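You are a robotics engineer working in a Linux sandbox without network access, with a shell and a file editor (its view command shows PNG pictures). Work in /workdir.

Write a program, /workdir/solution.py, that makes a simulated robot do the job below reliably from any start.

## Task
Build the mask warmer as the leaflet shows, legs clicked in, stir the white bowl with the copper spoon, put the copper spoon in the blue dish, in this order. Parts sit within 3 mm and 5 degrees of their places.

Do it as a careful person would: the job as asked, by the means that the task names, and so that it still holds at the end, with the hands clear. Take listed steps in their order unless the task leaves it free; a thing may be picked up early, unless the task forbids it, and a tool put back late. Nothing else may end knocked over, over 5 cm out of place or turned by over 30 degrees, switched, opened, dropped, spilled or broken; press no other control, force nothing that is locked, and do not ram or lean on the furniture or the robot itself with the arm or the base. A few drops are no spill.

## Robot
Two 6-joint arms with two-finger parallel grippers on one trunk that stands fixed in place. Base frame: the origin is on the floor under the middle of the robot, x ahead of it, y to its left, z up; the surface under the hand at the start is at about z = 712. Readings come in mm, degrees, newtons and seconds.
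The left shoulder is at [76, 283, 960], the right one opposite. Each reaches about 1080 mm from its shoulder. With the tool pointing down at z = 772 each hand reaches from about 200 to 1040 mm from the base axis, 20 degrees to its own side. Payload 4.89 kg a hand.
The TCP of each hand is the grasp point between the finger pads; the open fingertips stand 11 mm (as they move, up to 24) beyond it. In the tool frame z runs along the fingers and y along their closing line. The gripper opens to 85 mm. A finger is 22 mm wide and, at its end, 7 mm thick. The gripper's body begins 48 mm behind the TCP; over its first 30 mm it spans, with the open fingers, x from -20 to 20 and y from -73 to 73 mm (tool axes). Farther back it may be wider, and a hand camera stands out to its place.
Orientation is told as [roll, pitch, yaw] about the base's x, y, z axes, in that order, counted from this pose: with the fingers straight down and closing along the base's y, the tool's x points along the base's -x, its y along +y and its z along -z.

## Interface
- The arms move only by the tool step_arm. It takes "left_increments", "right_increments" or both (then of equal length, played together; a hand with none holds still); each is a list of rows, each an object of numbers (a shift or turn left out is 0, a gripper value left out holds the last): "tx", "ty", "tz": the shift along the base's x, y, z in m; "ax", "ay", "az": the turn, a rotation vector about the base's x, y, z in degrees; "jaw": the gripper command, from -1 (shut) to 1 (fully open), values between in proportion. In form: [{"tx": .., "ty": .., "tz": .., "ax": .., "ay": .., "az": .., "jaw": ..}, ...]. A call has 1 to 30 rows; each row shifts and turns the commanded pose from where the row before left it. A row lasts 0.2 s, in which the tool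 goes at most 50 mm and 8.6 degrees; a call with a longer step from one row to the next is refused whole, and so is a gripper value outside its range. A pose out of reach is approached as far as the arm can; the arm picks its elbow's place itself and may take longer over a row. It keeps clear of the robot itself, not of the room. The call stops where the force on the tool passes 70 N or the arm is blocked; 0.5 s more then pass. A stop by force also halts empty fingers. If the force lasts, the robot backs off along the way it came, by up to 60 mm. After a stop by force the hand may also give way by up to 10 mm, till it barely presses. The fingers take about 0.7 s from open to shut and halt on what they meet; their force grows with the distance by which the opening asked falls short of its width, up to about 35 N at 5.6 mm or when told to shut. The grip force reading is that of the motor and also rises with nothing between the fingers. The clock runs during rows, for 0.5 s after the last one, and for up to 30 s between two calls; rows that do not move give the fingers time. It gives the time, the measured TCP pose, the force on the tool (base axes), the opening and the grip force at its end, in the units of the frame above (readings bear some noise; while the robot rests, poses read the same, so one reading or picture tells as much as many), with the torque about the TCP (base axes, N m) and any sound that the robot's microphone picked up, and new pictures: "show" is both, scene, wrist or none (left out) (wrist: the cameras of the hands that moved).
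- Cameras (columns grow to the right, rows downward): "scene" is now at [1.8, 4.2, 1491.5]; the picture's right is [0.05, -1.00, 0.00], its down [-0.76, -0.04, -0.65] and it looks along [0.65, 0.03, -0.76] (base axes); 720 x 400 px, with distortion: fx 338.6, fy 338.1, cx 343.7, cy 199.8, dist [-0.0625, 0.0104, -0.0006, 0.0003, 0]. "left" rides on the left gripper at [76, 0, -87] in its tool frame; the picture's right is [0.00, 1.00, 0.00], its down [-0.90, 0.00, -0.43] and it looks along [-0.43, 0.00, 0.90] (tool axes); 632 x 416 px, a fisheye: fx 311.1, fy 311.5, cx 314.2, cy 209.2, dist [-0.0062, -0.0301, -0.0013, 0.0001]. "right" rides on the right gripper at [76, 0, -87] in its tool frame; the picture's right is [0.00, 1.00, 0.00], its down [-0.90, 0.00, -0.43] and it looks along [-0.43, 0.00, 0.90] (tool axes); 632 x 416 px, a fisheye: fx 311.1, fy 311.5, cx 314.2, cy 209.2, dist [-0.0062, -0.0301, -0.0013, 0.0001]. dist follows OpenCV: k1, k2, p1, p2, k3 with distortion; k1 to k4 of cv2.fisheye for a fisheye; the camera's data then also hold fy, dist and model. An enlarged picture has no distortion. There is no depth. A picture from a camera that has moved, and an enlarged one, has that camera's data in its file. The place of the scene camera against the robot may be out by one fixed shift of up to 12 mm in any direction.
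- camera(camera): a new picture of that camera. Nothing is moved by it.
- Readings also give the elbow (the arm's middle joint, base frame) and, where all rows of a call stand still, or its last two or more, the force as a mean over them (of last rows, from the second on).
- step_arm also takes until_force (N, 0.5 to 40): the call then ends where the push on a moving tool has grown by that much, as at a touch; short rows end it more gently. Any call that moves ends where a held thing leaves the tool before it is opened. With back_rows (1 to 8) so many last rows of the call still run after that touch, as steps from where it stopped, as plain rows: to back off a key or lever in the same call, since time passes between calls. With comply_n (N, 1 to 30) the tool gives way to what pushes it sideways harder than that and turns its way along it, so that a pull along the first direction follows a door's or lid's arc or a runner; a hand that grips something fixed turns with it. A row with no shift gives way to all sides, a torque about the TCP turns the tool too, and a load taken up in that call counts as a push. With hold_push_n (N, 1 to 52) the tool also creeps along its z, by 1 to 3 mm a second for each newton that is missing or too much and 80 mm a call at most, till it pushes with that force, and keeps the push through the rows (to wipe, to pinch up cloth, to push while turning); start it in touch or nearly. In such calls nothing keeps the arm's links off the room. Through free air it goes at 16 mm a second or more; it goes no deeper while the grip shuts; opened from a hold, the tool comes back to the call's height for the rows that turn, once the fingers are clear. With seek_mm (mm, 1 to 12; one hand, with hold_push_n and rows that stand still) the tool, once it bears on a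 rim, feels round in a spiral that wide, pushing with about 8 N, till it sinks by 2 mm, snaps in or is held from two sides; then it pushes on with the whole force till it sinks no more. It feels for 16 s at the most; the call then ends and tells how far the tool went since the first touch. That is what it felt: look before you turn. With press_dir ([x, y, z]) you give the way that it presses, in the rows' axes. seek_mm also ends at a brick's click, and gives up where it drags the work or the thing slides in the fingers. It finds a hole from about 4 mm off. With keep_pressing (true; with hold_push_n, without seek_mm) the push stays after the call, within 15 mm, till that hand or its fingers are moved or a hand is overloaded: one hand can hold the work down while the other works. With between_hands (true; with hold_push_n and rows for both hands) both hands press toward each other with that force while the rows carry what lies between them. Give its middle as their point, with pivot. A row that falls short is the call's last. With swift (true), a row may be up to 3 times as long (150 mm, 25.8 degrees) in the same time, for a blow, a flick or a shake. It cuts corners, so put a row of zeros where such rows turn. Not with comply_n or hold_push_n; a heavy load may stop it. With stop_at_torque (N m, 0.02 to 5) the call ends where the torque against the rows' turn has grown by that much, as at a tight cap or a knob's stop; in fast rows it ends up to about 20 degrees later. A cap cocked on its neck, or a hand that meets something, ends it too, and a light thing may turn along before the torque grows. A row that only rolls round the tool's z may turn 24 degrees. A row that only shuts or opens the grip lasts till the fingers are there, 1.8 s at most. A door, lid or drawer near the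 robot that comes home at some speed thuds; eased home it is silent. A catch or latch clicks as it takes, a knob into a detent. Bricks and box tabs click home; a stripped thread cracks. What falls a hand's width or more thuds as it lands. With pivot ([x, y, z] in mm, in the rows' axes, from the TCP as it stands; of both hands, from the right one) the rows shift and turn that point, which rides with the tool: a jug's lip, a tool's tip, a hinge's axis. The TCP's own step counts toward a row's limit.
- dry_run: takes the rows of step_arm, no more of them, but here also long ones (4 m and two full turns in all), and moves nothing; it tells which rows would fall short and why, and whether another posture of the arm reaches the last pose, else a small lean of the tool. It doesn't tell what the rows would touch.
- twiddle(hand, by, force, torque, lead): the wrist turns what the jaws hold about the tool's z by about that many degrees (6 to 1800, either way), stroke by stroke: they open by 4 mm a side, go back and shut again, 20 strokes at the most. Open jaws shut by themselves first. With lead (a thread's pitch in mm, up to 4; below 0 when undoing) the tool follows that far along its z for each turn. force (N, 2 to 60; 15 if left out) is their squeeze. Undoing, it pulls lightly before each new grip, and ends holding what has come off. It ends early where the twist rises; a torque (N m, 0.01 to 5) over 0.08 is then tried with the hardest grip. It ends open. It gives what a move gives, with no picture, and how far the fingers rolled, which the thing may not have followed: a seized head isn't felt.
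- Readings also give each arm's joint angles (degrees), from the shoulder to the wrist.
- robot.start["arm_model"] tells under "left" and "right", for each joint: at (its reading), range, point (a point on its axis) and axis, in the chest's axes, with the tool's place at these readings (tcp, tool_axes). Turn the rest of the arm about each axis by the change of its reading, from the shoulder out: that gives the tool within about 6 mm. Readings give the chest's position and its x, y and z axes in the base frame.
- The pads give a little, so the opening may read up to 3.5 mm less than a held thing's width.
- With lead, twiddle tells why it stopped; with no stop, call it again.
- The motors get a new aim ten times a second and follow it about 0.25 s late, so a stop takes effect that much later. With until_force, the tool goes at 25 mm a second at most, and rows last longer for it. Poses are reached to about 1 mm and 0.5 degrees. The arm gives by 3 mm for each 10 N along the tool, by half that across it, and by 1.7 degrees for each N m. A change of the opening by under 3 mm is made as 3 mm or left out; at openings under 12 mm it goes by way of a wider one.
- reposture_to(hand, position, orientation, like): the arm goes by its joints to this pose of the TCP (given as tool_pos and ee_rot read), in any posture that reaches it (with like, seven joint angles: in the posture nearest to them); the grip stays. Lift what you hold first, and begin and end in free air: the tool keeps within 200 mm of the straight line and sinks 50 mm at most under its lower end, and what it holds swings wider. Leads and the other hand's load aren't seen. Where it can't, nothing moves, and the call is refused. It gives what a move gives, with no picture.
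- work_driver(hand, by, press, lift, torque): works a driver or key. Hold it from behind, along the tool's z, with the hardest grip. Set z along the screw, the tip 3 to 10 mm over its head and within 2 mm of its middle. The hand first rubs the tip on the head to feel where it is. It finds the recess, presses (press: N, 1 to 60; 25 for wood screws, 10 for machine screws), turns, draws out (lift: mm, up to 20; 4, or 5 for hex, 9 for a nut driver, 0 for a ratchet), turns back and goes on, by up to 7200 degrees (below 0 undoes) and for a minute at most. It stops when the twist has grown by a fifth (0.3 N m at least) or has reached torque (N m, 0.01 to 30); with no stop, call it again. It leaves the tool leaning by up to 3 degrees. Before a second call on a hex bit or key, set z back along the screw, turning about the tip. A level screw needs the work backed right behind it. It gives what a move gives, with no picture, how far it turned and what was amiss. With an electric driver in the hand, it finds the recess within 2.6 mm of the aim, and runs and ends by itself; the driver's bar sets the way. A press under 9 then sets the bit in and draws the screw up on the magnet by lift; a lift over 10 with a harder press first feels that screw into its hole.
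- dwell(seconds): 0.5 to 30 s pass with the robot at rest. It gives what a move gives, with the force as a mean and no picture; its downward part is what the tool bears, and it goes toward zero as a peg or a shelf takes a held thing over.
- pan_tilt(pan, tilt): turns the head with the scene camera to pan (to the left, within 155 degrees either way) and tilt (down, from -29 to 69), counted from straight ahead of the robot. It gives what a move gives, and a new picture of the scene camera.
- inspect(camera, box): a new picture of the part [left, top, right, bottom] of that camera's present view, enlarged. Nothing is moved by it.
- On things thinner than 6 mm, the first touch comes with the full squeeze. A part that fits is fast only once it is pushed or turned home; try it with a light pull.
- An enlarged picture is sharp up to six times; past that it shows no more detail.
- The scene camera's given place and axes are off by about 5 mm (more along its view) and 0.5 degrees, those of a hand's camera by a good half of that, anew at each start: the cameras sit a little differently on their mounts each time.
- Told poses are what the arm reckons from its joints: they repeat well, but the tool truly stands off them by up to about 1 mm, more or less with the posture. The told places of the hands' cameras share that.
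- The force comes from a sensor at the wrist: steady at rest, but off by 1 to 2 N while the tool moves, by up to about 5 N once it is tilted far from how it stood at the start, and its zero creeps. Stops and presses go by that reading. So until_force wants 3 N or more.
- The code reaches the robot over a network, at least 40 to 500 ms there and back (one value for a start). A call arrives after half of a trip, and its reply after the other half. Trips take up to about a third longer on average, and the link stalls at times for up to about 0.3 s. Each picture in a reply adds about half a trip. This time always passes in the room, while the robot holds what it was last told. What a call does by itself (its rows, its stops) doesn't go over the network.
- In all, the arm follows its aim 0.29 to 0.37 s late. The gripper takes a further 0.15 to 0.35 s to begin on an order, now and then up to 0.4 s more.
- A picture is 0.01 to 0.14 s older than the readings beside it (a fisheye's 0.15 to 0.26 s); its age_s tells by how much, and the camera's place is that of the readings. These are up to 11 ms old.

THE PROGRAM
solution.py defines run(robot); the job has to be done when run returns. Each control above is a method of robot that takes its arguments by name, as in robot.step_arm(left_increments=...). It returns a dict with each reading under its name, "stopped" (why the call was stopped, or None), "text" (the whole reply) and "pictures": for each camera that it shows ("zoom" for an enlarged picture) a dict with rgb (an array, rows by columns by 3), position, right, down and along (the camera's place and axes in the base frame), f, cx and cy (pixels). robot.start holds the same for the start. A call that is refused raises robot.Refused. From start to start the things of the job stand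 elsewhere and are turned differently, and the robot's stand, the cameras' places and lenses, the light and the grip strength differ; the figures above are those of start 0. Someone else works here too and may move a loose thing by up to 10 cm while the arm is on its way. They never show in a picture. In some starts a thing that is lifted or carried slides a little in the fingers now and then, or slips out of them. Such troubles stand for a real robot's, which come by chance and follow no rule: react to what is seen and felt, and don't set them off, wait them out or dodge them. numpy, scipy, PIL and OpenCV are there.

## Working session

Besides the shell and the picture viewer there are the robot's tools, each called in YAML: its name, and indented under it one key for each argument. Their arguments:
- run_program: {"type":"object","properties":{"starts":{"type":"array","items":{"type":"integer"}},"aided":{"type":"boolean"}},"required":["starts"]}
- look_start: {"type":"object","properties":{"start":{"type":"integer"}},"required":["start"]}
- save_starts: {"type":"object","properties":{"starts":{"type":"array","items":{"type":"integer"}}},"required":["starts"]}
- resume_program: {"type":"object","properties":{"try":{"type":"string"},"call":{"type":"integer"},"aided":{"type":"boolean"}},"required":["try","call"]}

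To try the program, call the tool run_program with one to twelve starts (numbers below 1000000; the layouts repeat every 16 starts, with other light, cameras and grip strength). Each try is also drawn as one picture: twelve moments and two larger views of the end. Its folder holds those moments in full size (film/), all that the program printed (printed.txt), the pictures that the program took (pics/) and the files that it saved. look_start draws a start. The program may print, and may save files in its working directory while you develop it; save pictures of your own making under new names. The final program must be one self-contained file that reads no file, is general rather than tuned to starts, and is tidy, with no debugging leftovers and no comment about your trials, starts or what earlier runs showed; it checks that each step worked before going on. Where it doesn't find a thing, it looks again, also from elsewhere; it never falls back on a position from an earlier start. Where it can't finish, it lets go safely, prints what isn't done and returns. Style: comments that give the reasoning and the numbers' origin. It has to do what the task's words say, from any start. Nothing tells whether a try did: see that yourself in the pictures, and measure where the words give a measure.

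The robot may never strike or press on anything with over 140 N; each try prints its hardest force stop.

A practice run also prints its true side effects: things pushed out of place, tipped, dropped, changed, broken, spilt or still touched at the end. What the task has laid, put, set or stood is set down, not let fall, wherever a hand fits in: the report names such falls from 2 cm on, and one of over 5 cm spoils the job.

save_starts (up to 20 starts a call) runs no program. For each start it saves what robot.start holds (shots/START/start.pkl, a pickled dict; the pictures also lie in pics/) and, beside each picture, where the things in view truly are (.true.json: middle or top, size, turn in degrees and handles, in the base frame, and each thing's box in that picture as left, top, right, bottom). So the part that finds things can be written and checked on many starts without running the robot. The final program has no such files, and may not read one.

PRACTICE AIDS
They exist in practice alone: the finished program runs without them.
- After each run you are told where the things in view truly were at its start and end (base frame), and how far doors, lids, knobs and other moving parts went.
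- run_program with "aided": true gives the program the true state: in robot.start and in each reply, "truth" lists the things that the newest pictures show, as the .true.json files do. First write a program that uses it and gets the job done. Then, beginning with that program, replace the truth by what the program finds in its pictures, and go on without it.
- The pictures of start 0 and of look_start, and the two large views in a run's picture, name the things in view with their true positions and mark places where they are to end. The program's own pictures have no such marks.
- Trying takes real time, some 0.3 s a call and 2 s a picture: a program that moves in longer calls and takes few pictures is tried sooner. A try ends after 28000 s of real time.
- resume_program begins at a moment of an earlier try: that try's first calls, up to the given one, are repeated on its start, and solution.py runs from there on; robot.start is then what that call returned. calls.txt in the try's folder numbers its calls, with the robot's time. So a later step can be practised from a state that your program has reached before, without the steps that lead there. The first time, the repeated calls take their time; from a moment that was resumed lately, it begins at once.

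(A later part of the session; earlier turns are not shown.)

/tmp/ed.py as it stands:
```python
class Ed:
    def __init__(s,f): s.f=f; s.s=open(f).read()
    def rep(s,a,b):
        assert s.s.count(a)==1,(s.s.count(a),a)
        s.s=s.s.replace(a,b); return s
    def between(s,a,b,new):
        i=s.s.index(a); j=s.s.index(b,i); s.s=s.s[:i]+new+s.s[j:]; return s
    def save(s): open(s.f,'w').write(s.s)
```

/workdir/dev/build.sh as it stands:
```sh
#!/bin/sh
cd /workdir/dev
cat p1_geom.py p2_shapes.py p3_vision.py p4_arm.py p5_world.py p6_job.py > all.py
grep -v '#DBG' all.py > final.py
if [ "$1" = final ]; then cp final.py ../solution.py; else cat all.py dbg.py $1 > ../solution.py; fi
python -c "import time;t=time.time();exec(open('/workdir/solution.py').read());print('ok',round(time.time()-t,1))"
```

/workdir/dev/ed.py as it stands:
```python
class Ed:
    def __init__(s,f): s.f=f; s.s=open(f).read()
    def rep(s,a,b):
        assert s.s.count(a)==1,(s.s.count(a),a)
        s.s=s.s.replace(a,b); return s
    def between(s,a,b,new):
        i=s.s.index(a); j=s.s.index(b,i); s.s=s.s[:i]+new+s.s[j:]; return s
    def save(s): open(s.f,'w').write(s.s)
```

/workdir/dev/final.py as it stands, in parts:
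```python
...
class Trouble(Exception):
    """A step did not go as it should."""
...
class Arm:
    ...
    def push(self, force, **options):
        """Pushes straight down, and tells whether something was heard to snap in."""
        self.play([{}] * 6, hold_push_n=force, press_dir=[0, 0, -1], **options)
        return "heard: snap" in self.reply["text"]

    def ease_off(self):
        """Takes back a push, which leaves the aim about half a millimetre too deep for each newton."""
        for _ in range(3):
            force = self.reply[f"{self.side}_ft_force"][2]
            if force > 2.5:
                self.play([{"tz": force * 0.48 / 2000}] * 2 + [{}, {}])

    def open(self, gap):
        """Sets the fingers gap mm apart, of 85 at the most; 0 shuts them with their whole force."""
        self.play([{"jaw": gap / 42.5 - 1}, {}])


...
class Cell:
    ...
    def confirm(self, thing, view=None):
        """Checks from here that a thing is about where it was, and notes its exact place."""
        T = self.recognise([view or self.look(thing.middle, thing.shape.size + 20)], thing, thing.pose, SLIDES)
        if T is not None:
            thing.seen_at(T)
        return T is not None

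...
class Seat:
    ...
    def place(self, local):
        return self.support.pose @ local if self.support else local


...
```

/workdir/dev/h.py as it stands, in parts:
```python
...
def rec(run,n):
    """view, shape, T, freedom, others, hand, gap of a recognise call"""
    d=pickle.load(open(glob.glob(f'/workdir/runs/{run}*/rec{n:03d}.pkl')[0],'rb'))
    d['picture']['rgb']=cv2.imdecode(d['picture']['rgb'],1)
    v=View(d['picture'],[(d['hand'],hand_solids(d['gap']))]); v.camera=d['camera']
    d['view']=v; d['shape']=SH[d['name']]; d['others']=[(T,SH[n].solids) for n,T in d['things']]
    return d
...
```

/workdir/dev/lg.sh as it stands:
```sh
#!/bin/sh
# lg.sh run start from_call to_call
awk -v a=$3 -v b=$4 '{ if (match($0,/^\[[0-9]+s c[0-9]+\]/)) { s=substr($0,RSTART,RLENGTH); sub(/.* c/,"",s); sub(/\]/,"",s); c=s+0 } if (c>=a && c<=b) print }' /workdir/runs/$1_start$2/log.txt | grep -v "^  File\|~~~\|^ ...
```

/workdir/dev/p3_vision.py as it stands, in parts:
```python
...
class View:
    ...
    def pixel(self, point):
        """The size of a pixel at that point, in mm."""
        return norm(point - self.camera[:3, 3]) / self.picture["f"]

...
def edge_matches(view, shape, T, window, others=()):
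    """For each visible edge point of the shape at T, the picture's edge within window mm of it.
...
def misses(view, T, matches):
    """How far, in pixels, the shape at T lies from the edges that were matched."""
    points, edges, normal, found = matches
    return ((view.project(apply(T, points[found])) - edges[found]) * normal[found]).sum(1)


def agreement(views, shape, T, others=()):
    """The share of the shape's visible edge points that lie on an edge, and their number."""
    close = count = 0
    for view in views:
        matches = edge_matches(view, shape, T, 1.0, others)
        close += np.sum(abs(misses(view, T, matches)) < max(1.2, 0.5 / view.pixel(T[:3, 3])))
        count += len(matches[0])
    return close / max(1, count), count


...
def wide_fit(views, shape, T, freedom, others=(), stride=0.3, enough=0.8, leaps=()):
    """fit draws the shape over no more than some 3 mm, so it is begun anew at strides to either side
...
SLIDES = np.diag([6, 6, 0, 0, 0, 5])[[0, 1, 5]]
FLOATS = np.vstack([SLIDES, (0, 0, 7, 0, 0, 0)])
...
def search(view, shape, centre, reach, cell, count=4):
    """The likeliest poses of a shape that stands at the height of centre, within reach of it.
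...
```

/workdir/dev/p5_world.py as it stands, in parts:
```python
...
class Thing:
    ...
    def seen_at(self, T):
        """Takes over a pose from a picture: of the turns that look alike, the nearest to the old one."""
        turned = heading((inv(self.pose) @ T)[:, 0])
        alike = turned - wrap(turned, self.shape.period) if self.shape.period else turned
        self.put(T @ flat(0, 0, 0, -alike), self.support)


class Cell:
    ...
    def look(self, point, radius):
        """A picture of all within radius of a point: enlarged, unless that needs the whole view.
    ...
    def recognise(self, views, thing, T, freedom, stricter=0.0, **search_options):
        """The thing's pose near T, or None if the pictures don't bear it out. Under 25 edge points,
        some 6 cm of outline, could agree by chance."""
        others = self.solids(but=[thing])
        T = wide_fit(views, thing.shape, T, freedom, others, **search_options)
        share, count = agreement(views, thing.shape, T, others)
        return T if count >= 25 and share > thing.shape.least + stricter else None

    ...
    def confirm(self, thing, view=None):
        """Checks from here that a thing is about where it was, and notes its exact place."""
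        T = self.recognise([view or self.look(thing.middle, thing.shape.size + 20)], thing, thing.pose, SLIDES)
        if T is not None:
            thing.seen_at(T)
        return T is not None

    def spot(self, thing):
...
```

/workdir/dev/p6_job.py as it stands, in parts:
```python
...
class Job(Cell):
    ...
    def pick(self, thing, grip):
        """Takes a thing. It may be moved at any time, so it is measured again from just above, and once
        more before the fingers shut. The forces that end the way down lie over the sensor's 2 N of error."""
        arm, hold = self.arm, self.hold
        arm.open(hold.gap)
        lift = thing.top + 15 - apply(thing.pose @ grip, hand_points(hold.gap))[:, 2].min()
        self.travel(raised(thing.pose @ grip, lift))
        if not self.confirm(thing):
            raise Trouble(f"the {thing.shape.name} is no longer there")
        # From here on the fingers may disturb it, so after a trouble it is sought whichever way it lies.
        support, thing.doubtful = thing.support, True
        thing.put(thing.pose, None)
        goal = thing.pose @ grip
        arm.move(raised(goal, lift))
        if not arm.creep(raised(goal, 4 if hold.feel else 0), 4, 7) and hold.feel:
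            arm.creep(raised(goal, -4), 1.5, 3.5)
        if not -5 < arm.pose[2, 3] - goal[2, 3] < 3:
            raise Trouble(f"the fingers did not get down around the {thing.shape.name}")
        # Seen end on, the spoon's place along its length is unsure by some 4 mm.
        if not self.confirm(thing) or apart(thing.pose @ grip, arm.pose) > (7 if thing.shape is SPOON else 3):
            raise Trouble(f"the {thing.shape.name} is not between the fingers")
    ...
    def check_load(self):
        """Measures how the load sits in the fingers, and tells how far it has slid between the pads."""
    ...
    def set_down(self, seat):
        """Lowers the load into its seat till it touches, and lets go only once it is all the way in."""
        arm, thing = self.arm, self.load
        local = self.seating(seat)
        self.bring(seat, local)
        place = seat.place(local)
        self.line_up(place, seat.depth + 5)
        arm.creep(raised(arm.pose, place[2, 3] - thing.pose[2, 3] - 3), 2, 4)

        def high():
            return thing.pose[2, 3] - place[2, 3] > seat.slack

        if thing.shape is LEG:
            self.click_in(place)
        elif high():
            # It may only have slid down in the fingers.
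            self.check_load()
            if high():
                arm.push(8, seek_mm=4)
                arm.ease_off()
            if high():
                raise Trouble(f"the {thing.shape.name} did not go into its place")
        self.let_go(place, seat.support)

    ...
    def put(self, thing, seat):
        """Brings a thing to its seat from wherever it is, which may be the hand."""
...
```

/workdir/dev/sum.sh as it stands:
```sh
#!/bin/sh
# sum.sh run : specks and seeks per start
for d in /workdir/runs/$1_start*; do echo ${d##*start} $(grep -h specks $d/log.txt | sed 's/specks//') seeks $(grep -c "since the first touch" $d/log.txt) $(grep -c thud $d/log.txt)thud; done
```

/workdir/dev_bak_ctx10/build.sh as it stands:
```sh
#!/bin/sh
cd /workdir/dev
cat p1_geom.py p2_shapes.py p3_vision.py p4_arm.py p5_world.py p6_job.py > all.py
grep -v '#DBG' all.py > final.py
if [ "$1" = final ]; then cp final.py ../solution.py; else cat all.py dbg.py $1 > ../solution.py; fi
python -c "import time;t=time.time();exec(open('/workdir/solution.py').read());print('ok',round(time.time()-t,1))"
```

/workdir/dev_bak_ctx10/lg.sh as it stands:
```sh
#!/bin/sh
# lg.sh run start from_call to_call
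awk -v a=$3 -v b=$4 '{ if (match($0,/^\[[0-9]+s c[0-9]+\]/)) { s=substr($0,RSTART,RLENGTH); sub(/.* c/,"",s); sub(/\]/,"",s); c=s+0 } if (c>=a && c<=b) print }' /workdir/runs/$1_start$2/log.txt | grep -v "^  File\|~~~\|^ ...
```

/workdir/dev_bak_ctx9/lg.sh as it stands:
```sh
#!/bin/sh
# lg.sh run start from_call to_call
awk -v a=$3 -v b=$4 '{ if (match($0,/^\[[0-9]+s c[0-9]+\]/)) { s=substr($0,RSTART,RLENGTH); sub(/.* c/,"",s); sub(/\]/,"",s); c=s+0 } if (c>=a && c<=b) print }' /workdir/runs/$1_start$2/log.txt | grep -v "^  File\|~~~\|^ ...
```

```bash
cd /workdir/dev; python - <<'E'
from ed import Ed
Ed('p3_vision.py').rep('''    """The share of the shape's visible edge points that lie on an edge, and their number."""
    close = count = 0
    for view in views:
        matches = edge_matches(view, shape, T, 1.0, others)
        close += np.sum(abs(misses(view, T, matches)) < max(1.2, 0.5 / view.pixel(T[:3, 3])))
''','''    """The share of the shape's visible edge points that lie on an edge, and their number. The shapes
    are true to half a millimetre; between two places of the camera comes the arm's own error of one."""
    close, count, slack = 0, 0, 0.5 if len(views) == 1 else 1.0
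    for view in views:
        matches = edge_matches(view, shape, T, 2 * slack, others)
        close += np.sum(abs(misses(view, T, matches)) < max(1.2, slack / view.pixel(T[:3, 3])))
''').save()
Ed('p5_world.py').rep('''        """Checks from here that a thing is about where it was, and notes its exact place."""
        T = self.recognise([view or self.look(thing.middle, thing.shape.size + 20)], thing, thing.pose, SLIDES)
        if T is not None:
            thing.seen_at(T)
        return T is not None
''','''        """Checks from here that a thing is about where it was, and notes its exact place. Its height is
        known better than one picture can tell it, and is doubted only if the outline won't fit otherwise."""
        view = view or self.look(thing.middle, thing.shape.size + 20)
        for freedom in (SLIDES, FLOATS):
            T = self.recognise([view], thing, thing.pose, freedom)
            if T is not None:
                thing.seen_at(T)
                return True
        return False
''').save()
E
cat > /tmp/q4.py <<'E'
exec(open('/workdir/dev/h.py').read())
import re
from multiprocessing import Pool
def one(a):
    d,n,l=a
    r=rec(d.split('/')[-1],n); v=r['view']; sh=r['shape']; o=[]
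    for fr in (SLIDES,FLOATS):
        T=wide_fit([v],sh,r['T'],fr,r['others']); o.append((round(float(agreement([v],sh,T,r['others'])[0]),2),(T-r['T'])[:3,3].round(1).tolist()))
    return d[-12:],n,sh.name,sh.least,o
A=[]
for d in sorted(glob.glob('/workdir/runs/05[2-6]_start*')):
    for l in open(d+'/log.txt'):
        m=re.search(r'#(\d+) confirm ([\w ]+) NO',l)
        if m: A.append((d,int(m[1]),l))
with Pool(2) as p:
    for r in p.map(one,A): print(*r)
E
export OMP_NUM_THREADS=1; time python /tmp/q4.py
```

```text
/052_start74 76 dish 0.6 [(0.82, [1.1, -6.0, 0.0]), (0.8, [0.3, -0.6, -2.0])]
/052_start76 6 cup 0.7 [(0.0, [0.0, 0.0, 0.0]), (0.0, [0.0, 0.0, 0.0])]
/054_start98 64 leg 0.56 [(0.3, [-4.5, -0.1, 0.0]), (0.27, [2.7, 0.0, -2.5])]
/054_start98 68 leg 0.56 [(0.38, [1.2, 0.8, 0.0]), (0.4, [5.9, -0.9, -2.7])]
/054_start98 71 leg 0.56 [(0.39, [-9.9, -0.1, 0.0]), (0.45, [-4.3, -0.1, -9.0])]
/054_start98 74 leg 0.56 [(0.34, [0.2, -0.2, 0.0]), (0.39, [6.9, -0.8, -7.1])]
/054_start98 77 leg 0.56 [(0.31, [1.0, -5.7, 0.0]), (0.33, [1.4, -2.9, -2.1])]
/054_start98 80 leg 0.56 [(0.43, [-2.7, 1.0, 0.0]), (0.43, [6.7, -0.8, -7.8])]
/054_start98 83 leg 0.56 [(0.42, [-5.8, -0.2, 0.0]), (0.48, [-4.2, -1.6, -7.2])]
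/054_start98 87 leg 0.56 [(0.35, [4.7, 0.1, 0.0]), (0.38, [3.6, 2.4, -3.1])]
/054_start98 90 leg 0.56 [(0.35, [4.0, -0.1, 0.0]), (0.3, [3.1, -0.1, -2.2])]
/054_start98 94 leg 0.56 [(0.4, [-4.0, 1.6, 0.0]), (0.36, [5.1, 0.0, -4.1])]
/054_start99 23 leg 0.56 [(0.16, [6.8, 0.2, 0.0]), (0.17, [1.9, -2.5, -8.5])]
055_start104 13 candle 0.7 [(0.02, [-2.2, 2.7, 0.0]), (0.02, [-1.4, 0.7, -1.6])]
055_start107 6 cup 0.7 [(0.16, [4.5, 0.4, 0.0]), (0.16, [2.9, -0.7, -0.2])]
056_start110 6 cup 0.7 [(0.0, [0.0, 0.0, 0.0]), (0.0, [0.0, 0.0, 0.0])]
056_start117 21 cup 0.7 [(0.58, [-0.6, -0.8, 0.0]), (0.99, [0.4, -1.4, -3.4])]
056_start117 23 cup 0.7 [(0.64, [-2.8, -1.7, 0.0]), (0.96, [-0.5, -2.5, -3.4])]
056_start117 25 cup 0.7 [(0.61, [-2.7, -1.6, 0.0]), (0.97, [-0.4, -2.5, -3.1])]
056_start117 27 cup 0.7 [(0.63, [-1.6, -0.9, 0.0]), (0.97, [-0.4, -2.7, -3.3])]
056_start117 29 cup 0.7 [(0.63, [-1.7, -1.1, 0.0]), (0.97, [-0.6, -2.6, -2.8])]
056_start117 31 cup 0.7 [(0.64, [-2.4, -1.3, 0.0]), (0.97, [-0.1, -2.3, -3.2])]
056_start118 13 candle 0.7 [(0.0, [0.0, 0.0, 0.0]), (0.0, [0.0, 0.0, 0.0])]
056_start119 6 cup 0.7 [(0.05, [-1.4, 0.1, 0.0]), (0.04, [0.5, -0.9, -2.1])]
056_start120 6 cup 0.7 [(0.23, [2.4, -3.5, 0.0]), (0.16, [-2.1, 0.3, 4.7])]
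real	0m16.742s
user	0m31.844s
sys	0m0.162s
```

```bash
cd /workdir/dev; python - <<'E'
from ed import Ed
Ed('p6_job.py').rep('''        if not self.confirm(thing):
            raise Trouble(f"the {thing.shape.name} is no longer there")
        # From here on the fingers may disturb it, so after a trouble it is sought whichever way it lies.
        support, thing.doubtful = thing.support, True
        thing.put(thing.pose, None)
''','''        # After any trouble from here on it is sought afresh, whichever way it lies.
        support, thing.doubtful = thing.support, True
        if not self.confirm(thing):
            raise Trouble(f"the {thing.shape.name} is no longer there")
        # The fingers may knock it off what it stands on.
        thing.put(thing.pose, None)
''').save()
E
./build.sh; ./sum.sh 056; grep -h "confirm base\|first touch\|snap\|line_up" /workdir/runs/056_start114/log.txt | sed 's/array//g; s/  */ /g'| cut -c1-260 | tail -n +4 | head -30
```

```text
ok 0.5
110 before 0.257 [ 0.1 -1. ] after 0.0 w 11.9 [-0. -1.] seeks 0 0thud
111 before 0.265 [0.1 0.2] after 0.0 w 12.1 [-0.1 0. ] seeks 1 0thud
112 before 0.263 [ 1.6 -1.6] after 0.0 w 12.0 [ 1.4 -1.4] seeks 0 0thud
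113 before 0.255 [ 0.1 -1.4] after 0.0 w 12.0 [ 0.1 -1.6] seeks 1 0thud
114 before 0.263 [-0.6 1.3] after 0.001 w 11.9 [-0.6 1.3] seeks 1 0thud
115 before 0.263 [ 0.4 -0.6] after 0.0 w 12.0 [ 0.1 -0.6] seeks 0 0thud
116 before 0.266 [ 0.2 -0.5] after 0.0 w 12.0 [ 0.3 -0.4] seeks 0 0thud
117 seeks 0 0thud
118 before 0.256 [-0. 0.6] after 0.0 w 11.8 [0.1 0.5] seeks 0 0thud
119 before 0.252 [-1.2 -0.9] after 0.0 w 11.9 [-1.2 -1.1] seeks 0 0thud
120 before 0.272 [-0.8 -1. ] after 0.0 w 11.6 [-0.9 -1.1] seeks 0 0thud
121 before 0.274 [-0.8 -0.5] after 0.006 w 12.1 [-0.7 -0.4] seeks 0 0thud
[296s c117] #33 confirm base ok (662.4,-111.1,711.7 y45.2 t0.0) d=[-0.9 -1.5 0. ] r=[ 0. 0. -0.1] ag=0.92/238 col=0.98
[301s c119] line_up [-0.2 0.2 15.7]
[309s c122] [735.7, -110.3, 786.5] w 14.0 g 40.8 F [-3.6, 4.5, 27.6] ['heard: snap']
[351s c142] #40 confirm base ok (662.3,-110.6,711.7 y45.2 t0.0) d=[-0.1 0.5 0. ] r=[0. 0. 0.] ag=0.96/276 col=0.89
[355s c144] line_up [ 0.3 0.5 16.2]
[362s c147] [662.6, -184.3, 787.0] w 14.0 g 40.2 F [-3.8, 5.6, 28.6] ['heard: snap']
[404s c167] #47 confirm base ok (663.0,-110.6,711.7 y45.3 t0.0) d=[ 0.8 -0.1 0. ] r=[0. 0. 0.1] ag=0.96/207 col=1.00
[408s c169] line_up [-0.1 -0.3 16.1]
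[415s c172] [663.5, -37.5, 784.8] w 14.0 g 40.6 F [-4.3, 4.6, 26.2] ['heard: snap']
[459s c191] #54 confirm base ok (662.4,-110.8,711.7 y45.2 t0.0) d=[-0.7 -0.2 0. ] r=[ 0. 0. -0.1] ag=0.93/144 col=1.00
[464s c194] line_up [ 0.4 0.1 16.2]
[472s c197] [590.3, -111.0, 785.8] w 14.0 g 40.6 F [-4.5, 5.7, 25.3] ['heard: snap']
[514s c215] #60 confirm base ok (661.2,-109.4,711.7 y45.2 t0.0) d=[-1.2 1.4 0. ] r=[ 0. 0. -0.1] ag=0.92/72 col=1.00
[518s c217] line_up [-0.3 0.1 17.3]
[541s c220] [684.4, -55.4, 828.2] w 4.9 g 38.3 F [1.3, 5.3, 6.0] ['the left tool went since the first touch: [-2.0, 4.1, -0.5]']
[594s c243] line_up [-0.3 -0.4 18.3]
[799s c300] line_up [-0.3 0.1 17.7]
```

```bash
cd /workdir/dev; ./lg.sh 056 114 205 246 220; for r in 053 054 055 056; do for d in /workdir/runs/${r}_start*; do grep -B6 "first touch" $d/log.txt | grep -h "in hand\|first touch" | sed "s/^/${d##*_} /; s/  */ /g" | cut -c1-170; done; done
```

```text
[493s c206] #57 confirm plate ok (899.3,79.0,711.7 y74.3 t0.0) d=[ 0.3 -1.4 0. ] r=[0. 0. 0.2] ag=0.96/408 col=1.00
[497s c208] creep (False, ([ 0.7, -0.7, 0.5]), [-0.2, 1.3, 0.9], '')
[499s c209] creep (True, ([-0.4, -0.5, 4. ]), [0.2, 0.7, 1.8], '')
[499s c210] #58 confirm plate ok (899.5,79.2,711.7 y74.3 t0.0) d=[0.2 0.2 0. ] r=[0. 0. 0.] ag=0.95/328 col=1.00
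[502s c211] [895.9, 134.1, 742.1] w 4.9 g 38.8 F [-0.4, 0.5, 1.6] []
[505s c213] #59 check_load plate ok (900.7,78.7,740.5 y75.5 t0.3) d=[ 1. -0.3 -0.5] r=[0.2 0.2 1.1] ag=0.97/304 col=1.00
 in hand plate [ 1. -0.3 -0.5] [-0.3 0.2 -1.1] w 4.9 slide 0.5
[505s c213] bring [-28. 655. -2.]
[514s c215] #60 confirm base ok (661.2,-109.4,711.7 y45.2 t0.0) d=[-1.2 1.4 0. ] r=[ 0. 0. -0.1] ag=0.92/72 col=1.00
[514s c216] #61 check_load plate ok (662.5,-111.0,826.2 y44.9 t0.4) d=[-0.1 0.2 0.2] r=[ 0.2 -0. -0.3] ag=0.92/306 col=1.00
 in hand plate [-0.1 0.2 0.2] [-0.1 0. 0.3] w 4.9 slide 0.4
[518s c217] line_up [-0.3 0.1 17.3]
[520s c218] creep (True, ([ 0.2, -0.1, 15.2]), [0.7, -0.5, -1.8], '(661.1,-109.4,809.9 y45.0 t0.2)')
[520s c219] #62 check_load plate ok (661.3,-109.4,809.7 y45.0 t0.2) d=[ 0.3 -0. -0.2] r=[ 0.1 -0. 0. ] ag=0.93/304 col=1.00
 in hand plate [ 0.3 -0. -0.2] [-0.1 0. -0. ] w 4.9 slide 0.2
[541s c220] [684.4, -55.4, 828.2] w 4.9 g 38.3 F [1.3, 5.3, 6.0] ['the left tool went since the first touch: [-2.0, 4.1, -0.5]']
[554s c227] #63 check_seated plate ok (661.2,-105.6,797.5 y47.2 t0.3) d=[-0. 3.8 -0.2] r=[-0.3 0.1 2. ] ag=0.90/494 col=1.00
[562s c230] #64 spot bowl ok (537.5,-249.0,711.7 y-2.6 t0.0) d=[-0. 0.2 0. ] r=[ 0. 0. -2.6] ag=0.95/185 col=0.11
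[562s c230] pick ('bowl', '(537.5,-249.0,711.7 y0.0 t0.0)', ([-53., 710., -7.]), [[0.19, 0.11, -0.97], [-51.02, -29.46, 64.56]], 'camx', np.float64(-0.5))
[570s c233] #65 confirm bowl ok (536.3,-250.4,711.7 y-0.6 t0.0) d=[-1.2 -1.5 0. ] r=[ 0. 0. -0.6] ag=0.99/151 col=0.42
[575s c235] creep (False, ([ 0.2, 0.1, -0.6]), [-0.2, 1.3, 0.0], '')
[575s c236] #66 confirm bowl ok (536.5,-250.3,711.7 y-0.8 t0.0) d=[0.1 0.2 0. ] r=[ 0. 0. -0.8] ag=0.95/130 col=0.45
[578s c237] [485.9, -279.7, 776.5] w 8.1 g 40.4 F [2.2, 3.0, 1.1] []
[580s c239] #67 check_load bowl ok (533.4,-252.4,739.1 y-0.6 t2.1) d=[-3.1 -2.4 -2. ] r=[-0.5 1.2 -0.5] ag=0.94/121 col=0.45
 in hand bowl [-3.1 -2.4 -2. ] [1.2 0.1 0.5] w 7.6 slide 2.9
[580s c239] bring [-40. 702. -4.]
[590s c241] #68 confirm plate ok (660.7,-105.7,797.7 y47.1 t0.0) d=[-0.5 -0.1 0. ] r=[0. 0. 1.9] ag=0.79/193 col=1.00
[590s c242] #69 check_load bowl ok (661.2,-106.3,831.2 y14.4 t0.3) d=[-0.3 -0.5 -0.2] r=[-0.1 0.5 -0.3] ag=0.90/122 col=0.70
 in hand bowl [-0.3 -0.5 -0.2] [0.4 0.1 0.4] w 7.6 slide 0.3
[594s c243] line_up [-0.3 -0.4 18.3]
[597s c244] creep (True, ([0.2, 0. , 2.3]), [-0.1, 0.7, -2.7], '(660.5,-105.4,802.4 y17.3 t0.4)')
start79 in hand plate [-0.1 0.4 -0.8] [-0.3 0.3 -0.4] w 5.8 slide 1.1
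start79 in hand plate [0.2 0.1 0.1] [-0. 0.1 -0.1] w 5.8 slide 0.3
start79 [489s c205] [669.4, -57.9, 827.0] w 5.8 g 34.2 F [3.9, 1.5, 4.8] ['the left tool went since the first touch: [-5.2, -0.5, -0.3]']
start81 in hand leg [ 1. -0.2 -1.1] [-0.2 0.6 -0. ] w 14.0 slide 1.9
start81 [388s c164] [728.7, 31.7, 788.1] w 14.0 g 37.7 F [0.4, -0.1, 1.6] ['the left tool went since the first touch: [1.6, 0.2, -11.1]', 'heard: snap', 'stopped in row 6
start81 in hand plate [-0.3 -0.1 0.4] [-0.1 -0. -0.1] w 5.2 slide 0.4
start81 in hand plate [-0. -0.1 0.1] [-0.2 0.2 0.3] w 5.2 slide 0.2
start81 [438s c187] [761.6, -6.6, 829.8] w 5.2 g 36.2 F [0.6, -0.5, -0.6] ['the left tool went since the first touch: [0.9, -0.2, -9.9]', 'stopped in row 6 (left hand): i
start82 in hand plate [-0.1 -0.5 0.3] [-0.2 -0.1 0.4] w 5.0 slide 0.9
start82 in hand plate [ 0.1 0. -0.1] [0.1 0.1 0. ] w 5.0 slide 0.3
start82 [515s c215] [686.8, -59.0, 827.6] w 5.0 g 31.2 F [0.0, 0.1, -1.7] ['the left tool went since the first touch: [1.2, -0.7, -0.1]', 'stopped in row 6 (left hand): i
start83 in hand leg [0.3 0.3 0.1] [-0.1 0.1 0. ] w 14.0 slide 0.3
start83 [304s c118] [802.6, -112.4, 787.4] w 13.7 g 34.8 F [-1.7, -2.6, 1.0] ['the left tool went since the first touch: [2.0, -0.5, -11.7]', 'heard: snap', 'stopped in r
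start88 in hand leg [ 0.9 0. -1.5] [ 0.1 1.7 -0. ] w 13.6 slide 2.8
start88 [261s c90] [835.9, -0.9, 787.4] w 13.6 g 27.9 F [0.9, 4.2, 8.2] ['the left tool went since the first touch: [0.4, 2.0, -1.4]']
start100 in hand plate [ 0. -0.5 0.1] [-0.2 -0.5 0. ] w 5.7 slide 0.6
start100 in hand plate [ 0.1 0.1 -0.1] [-0.1 0.1 -0. ] w 5.7 slide 0.1
start100 [400s c186] [754.0, 83.9, 827.2] w 5.7 g 36.7 F [0.2, 1.1, -1.4] ['the left tool went since the first touch: [1.6, 0.9, 0.1]', 'stopped in row 6 (left hand): it 
start90 in hand plate [ 0.3 0. -0.4] [-0.1 -0.2 -0. ] w 5.7 slide 0.4
start90 in hand plate [0. 0.1 0.4] [-0.2 0.1 0. ] w 5.7 slide 0.6
start90 [487s c190] [717.3, -93.1, 827.9] w 5.7 g 26.4 F [-0.7, -1.0, -1.5] ['the left tool went since the first touch: [1.9, 0.9, -0.3]', 'stopped in row 6 (left hand): 
start91 in hand plate [ 0.3 -0.4 -0.2] [-0.1 0.1 -2.2] w 4.8 slide 1.7
start91 in hand plate [-0.2 0.1 -0.1] [ 0.1 -0.2 0. ] w 4.8 slide 0.3
start91 [465s c214] [805.5, 34.7, 830.4] w 4.8 g 40.4 F [0.2, 0.5, -2.0] ['the left tool went since the first touch: [0.6, -0.6, -9.4]', 'stopped in row 6 (left hand): it
start93 in hand leg [-0.7 0.4 -0.8] [ 0.8 0.4 -0. ] w 13.7 slide 1.2
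start93 [301s c129] [838.7, -74.7, 802.0] w 13.7 g 22.2 F [-0.6, 0.1, 6.7] ['the left tool went since the first touch: [0.6, -0.2, -2.1]']
start97 in hand plate [-0.2 0. 0. ] [-0. 0.1 0.2] w 4.8 slide 0.3
start97 in hand plate [ 0.2 -0.1 0.1] [0.1 0.1 0. ] w 4.8 slide 0.2
start97 [391s c190] [763.9, -7.5, 829.8] w 4.8 g 37.7 F [-1.1, -0.1, -0.5] ['the left tool went since the first touch: [0.6, 0.3, 0.0]', 'stopped in row 6 (left hand): it
start98 in hand leg [ 0.8 -0.6 0.1] [-0.1 -1.4 -0. ] w 13.6 slide 0.5
start98 [479s c205] [597.9, -118.8, 758.5] w 13.6 g 24.5 F [-0.6, 0.0, 2.4] ['the left tool went since the first touch: [1.1, -3.3, -46.2]', 'stopped in row 6 (left hand)
start99 in hand cup [-0.2 -0.2 0.1] [0. 0.1 0. ] w 47.9 slide 0.3
start99 in hand cup [-1.3 1. 0.5] [-0.1 4. -0. ] w 47.9 slide 0.5
start99 [129s c42] [804.3, -39.0, 755.6] w 47.9 g 25.0 F [-0.1, -0.1, 0.9] ['the left tool went since the first touch: [0.5, 0.7, -6.1]', 'stopped in row 6 (left hand): i
start101 in hand plate [ 0.1 -0.2 -0.3] [ 0.1 0. -0. ] w 5.6 slide 0.3
start101 in hand plate [-0.4 0.3 0.1] [-0.2 0.1 -0.1] w 5.6 slide 0.4
start101 [499s c215] [605.4, -55.4, 827.6] w 5.6 g 26.5 F [0.7, -0.1, -1.3] ['the left tool went since the first touch: [1.3, 1.3, -0.2]', 'stopped in row 6 (left hand): 
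start107 in hand plate [-0.1 0.1 -0. ] [ 0.5 -0.1 0.3] w 5.2 slide 0.5
start107 in hand plate [-0.1 -0.2 -0.1] [0.2 0.1 0. ] w 5.2 slide 0.4
start107 [532s c206] [805.7, 35.7, 829.9] w 5.2 g 37.2 F [0.7, -2.5, -0.6] ['the left tool went since the first touch: [0.5, -0.7, -9.4]', 'stopped in row 6 (left hand): 
start81 in hand leg [ 0.9 -0.9 -2.3] [ 0.1 2.5 -0. ] w 14.0 slide 4.3
start81 [289s c117] [799.8, -40.1, 789.9] w 13.7 g 37.8 F [1.9, -0.4, 1.6] ['the left tool went since the first touch: [2.8, -1.4, -11.1]', 'heard: snap', 'stopped in row
start81 in hand plate [-0.1 -0. 0.5] [-0.1 0.1 0. ] w 5.2 slide 0.4
start81 in hand plate [ 0. -0.2 0.2] [-0. -0. 0.1] w 5.2 slide 0.2
start81 [448s c188] [761.9, -6.5, 829.7] w 5.2 g 36.4 F [0.3, -0.1, -1.1] ['the left tool went since the first touch: [-0.1, -0.3, -9.0]', 'stopped in row 6 (left hand): 
start111 in hand plate [-0.3 0.2 -0.5] [-0. 0.2 0.1] w 5.6 slide 0.6
start111 in hand plate [ 0.5 -0.2 0.2] [-0.1 -0. -0.2] w 5.6 slide 0.5
start111 [485s c215] [719.4, 46.3, 828.2] w 5.6 g 31.4 F [0.1, 0.5, -1.2] ['the left tool went since the first touch: [0.4, -0.7, -0.1]', 'stopped in row 6 (left hand): i
start113 in hand plate [-0.6 0.4 -0.2] [0.2 0.1 0.1] w 4.8 slide 0.8
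start113 in hand plate [ 0.1 -0.2 0.4] [ 0.1 -0.2 0.1] w 4.8 slide 0.4
start113 [404s c185] [763.9, -7.8, 829.6] w 4.8 g 19.5 F [-1.2, -0.5, -3.4] ['the left tool went since the first touch: [3.2, -0.7, -12.0]', 'stopped in row 6 (left hand)
start114 in hand plate [-0.1 0.2 0.2] [-0.1 0. 0.3] w 4.9 slide 0.4
start114 in hand plate [ 0.3 -0. -0.2] [-0.1 0. -0. ] w 4.9 slide 0.2
start114 [541s c220] [684.4, -55.4, 828.2] w 4.9 g 38.3 F [1.3, 5.3, 6.0] ['the left tool went since the first touch: [-2.0, 4.1, -0.5]']
```

```bash
cd /workdir/dev; python - <<'E'
from ed import Ed
Ed('p6_job.py').rep('''            # It may only have slid down in the fingers.
            self.check_load()
            if high():
                arm.push(8, seek_mm=4)
                arm.ease_off()
''','''            # It may only have slid down in the fingers. If not, it is pushed like a leg, but lightly.
            self.check_load()
            for spiral in ({}, dict(seek_mm=4)):
                if high():
                    arm.push(8, **spiral)
                    arm.ease_off()
''').save()
E
./build.sh
```

```text
ok 0.4
```

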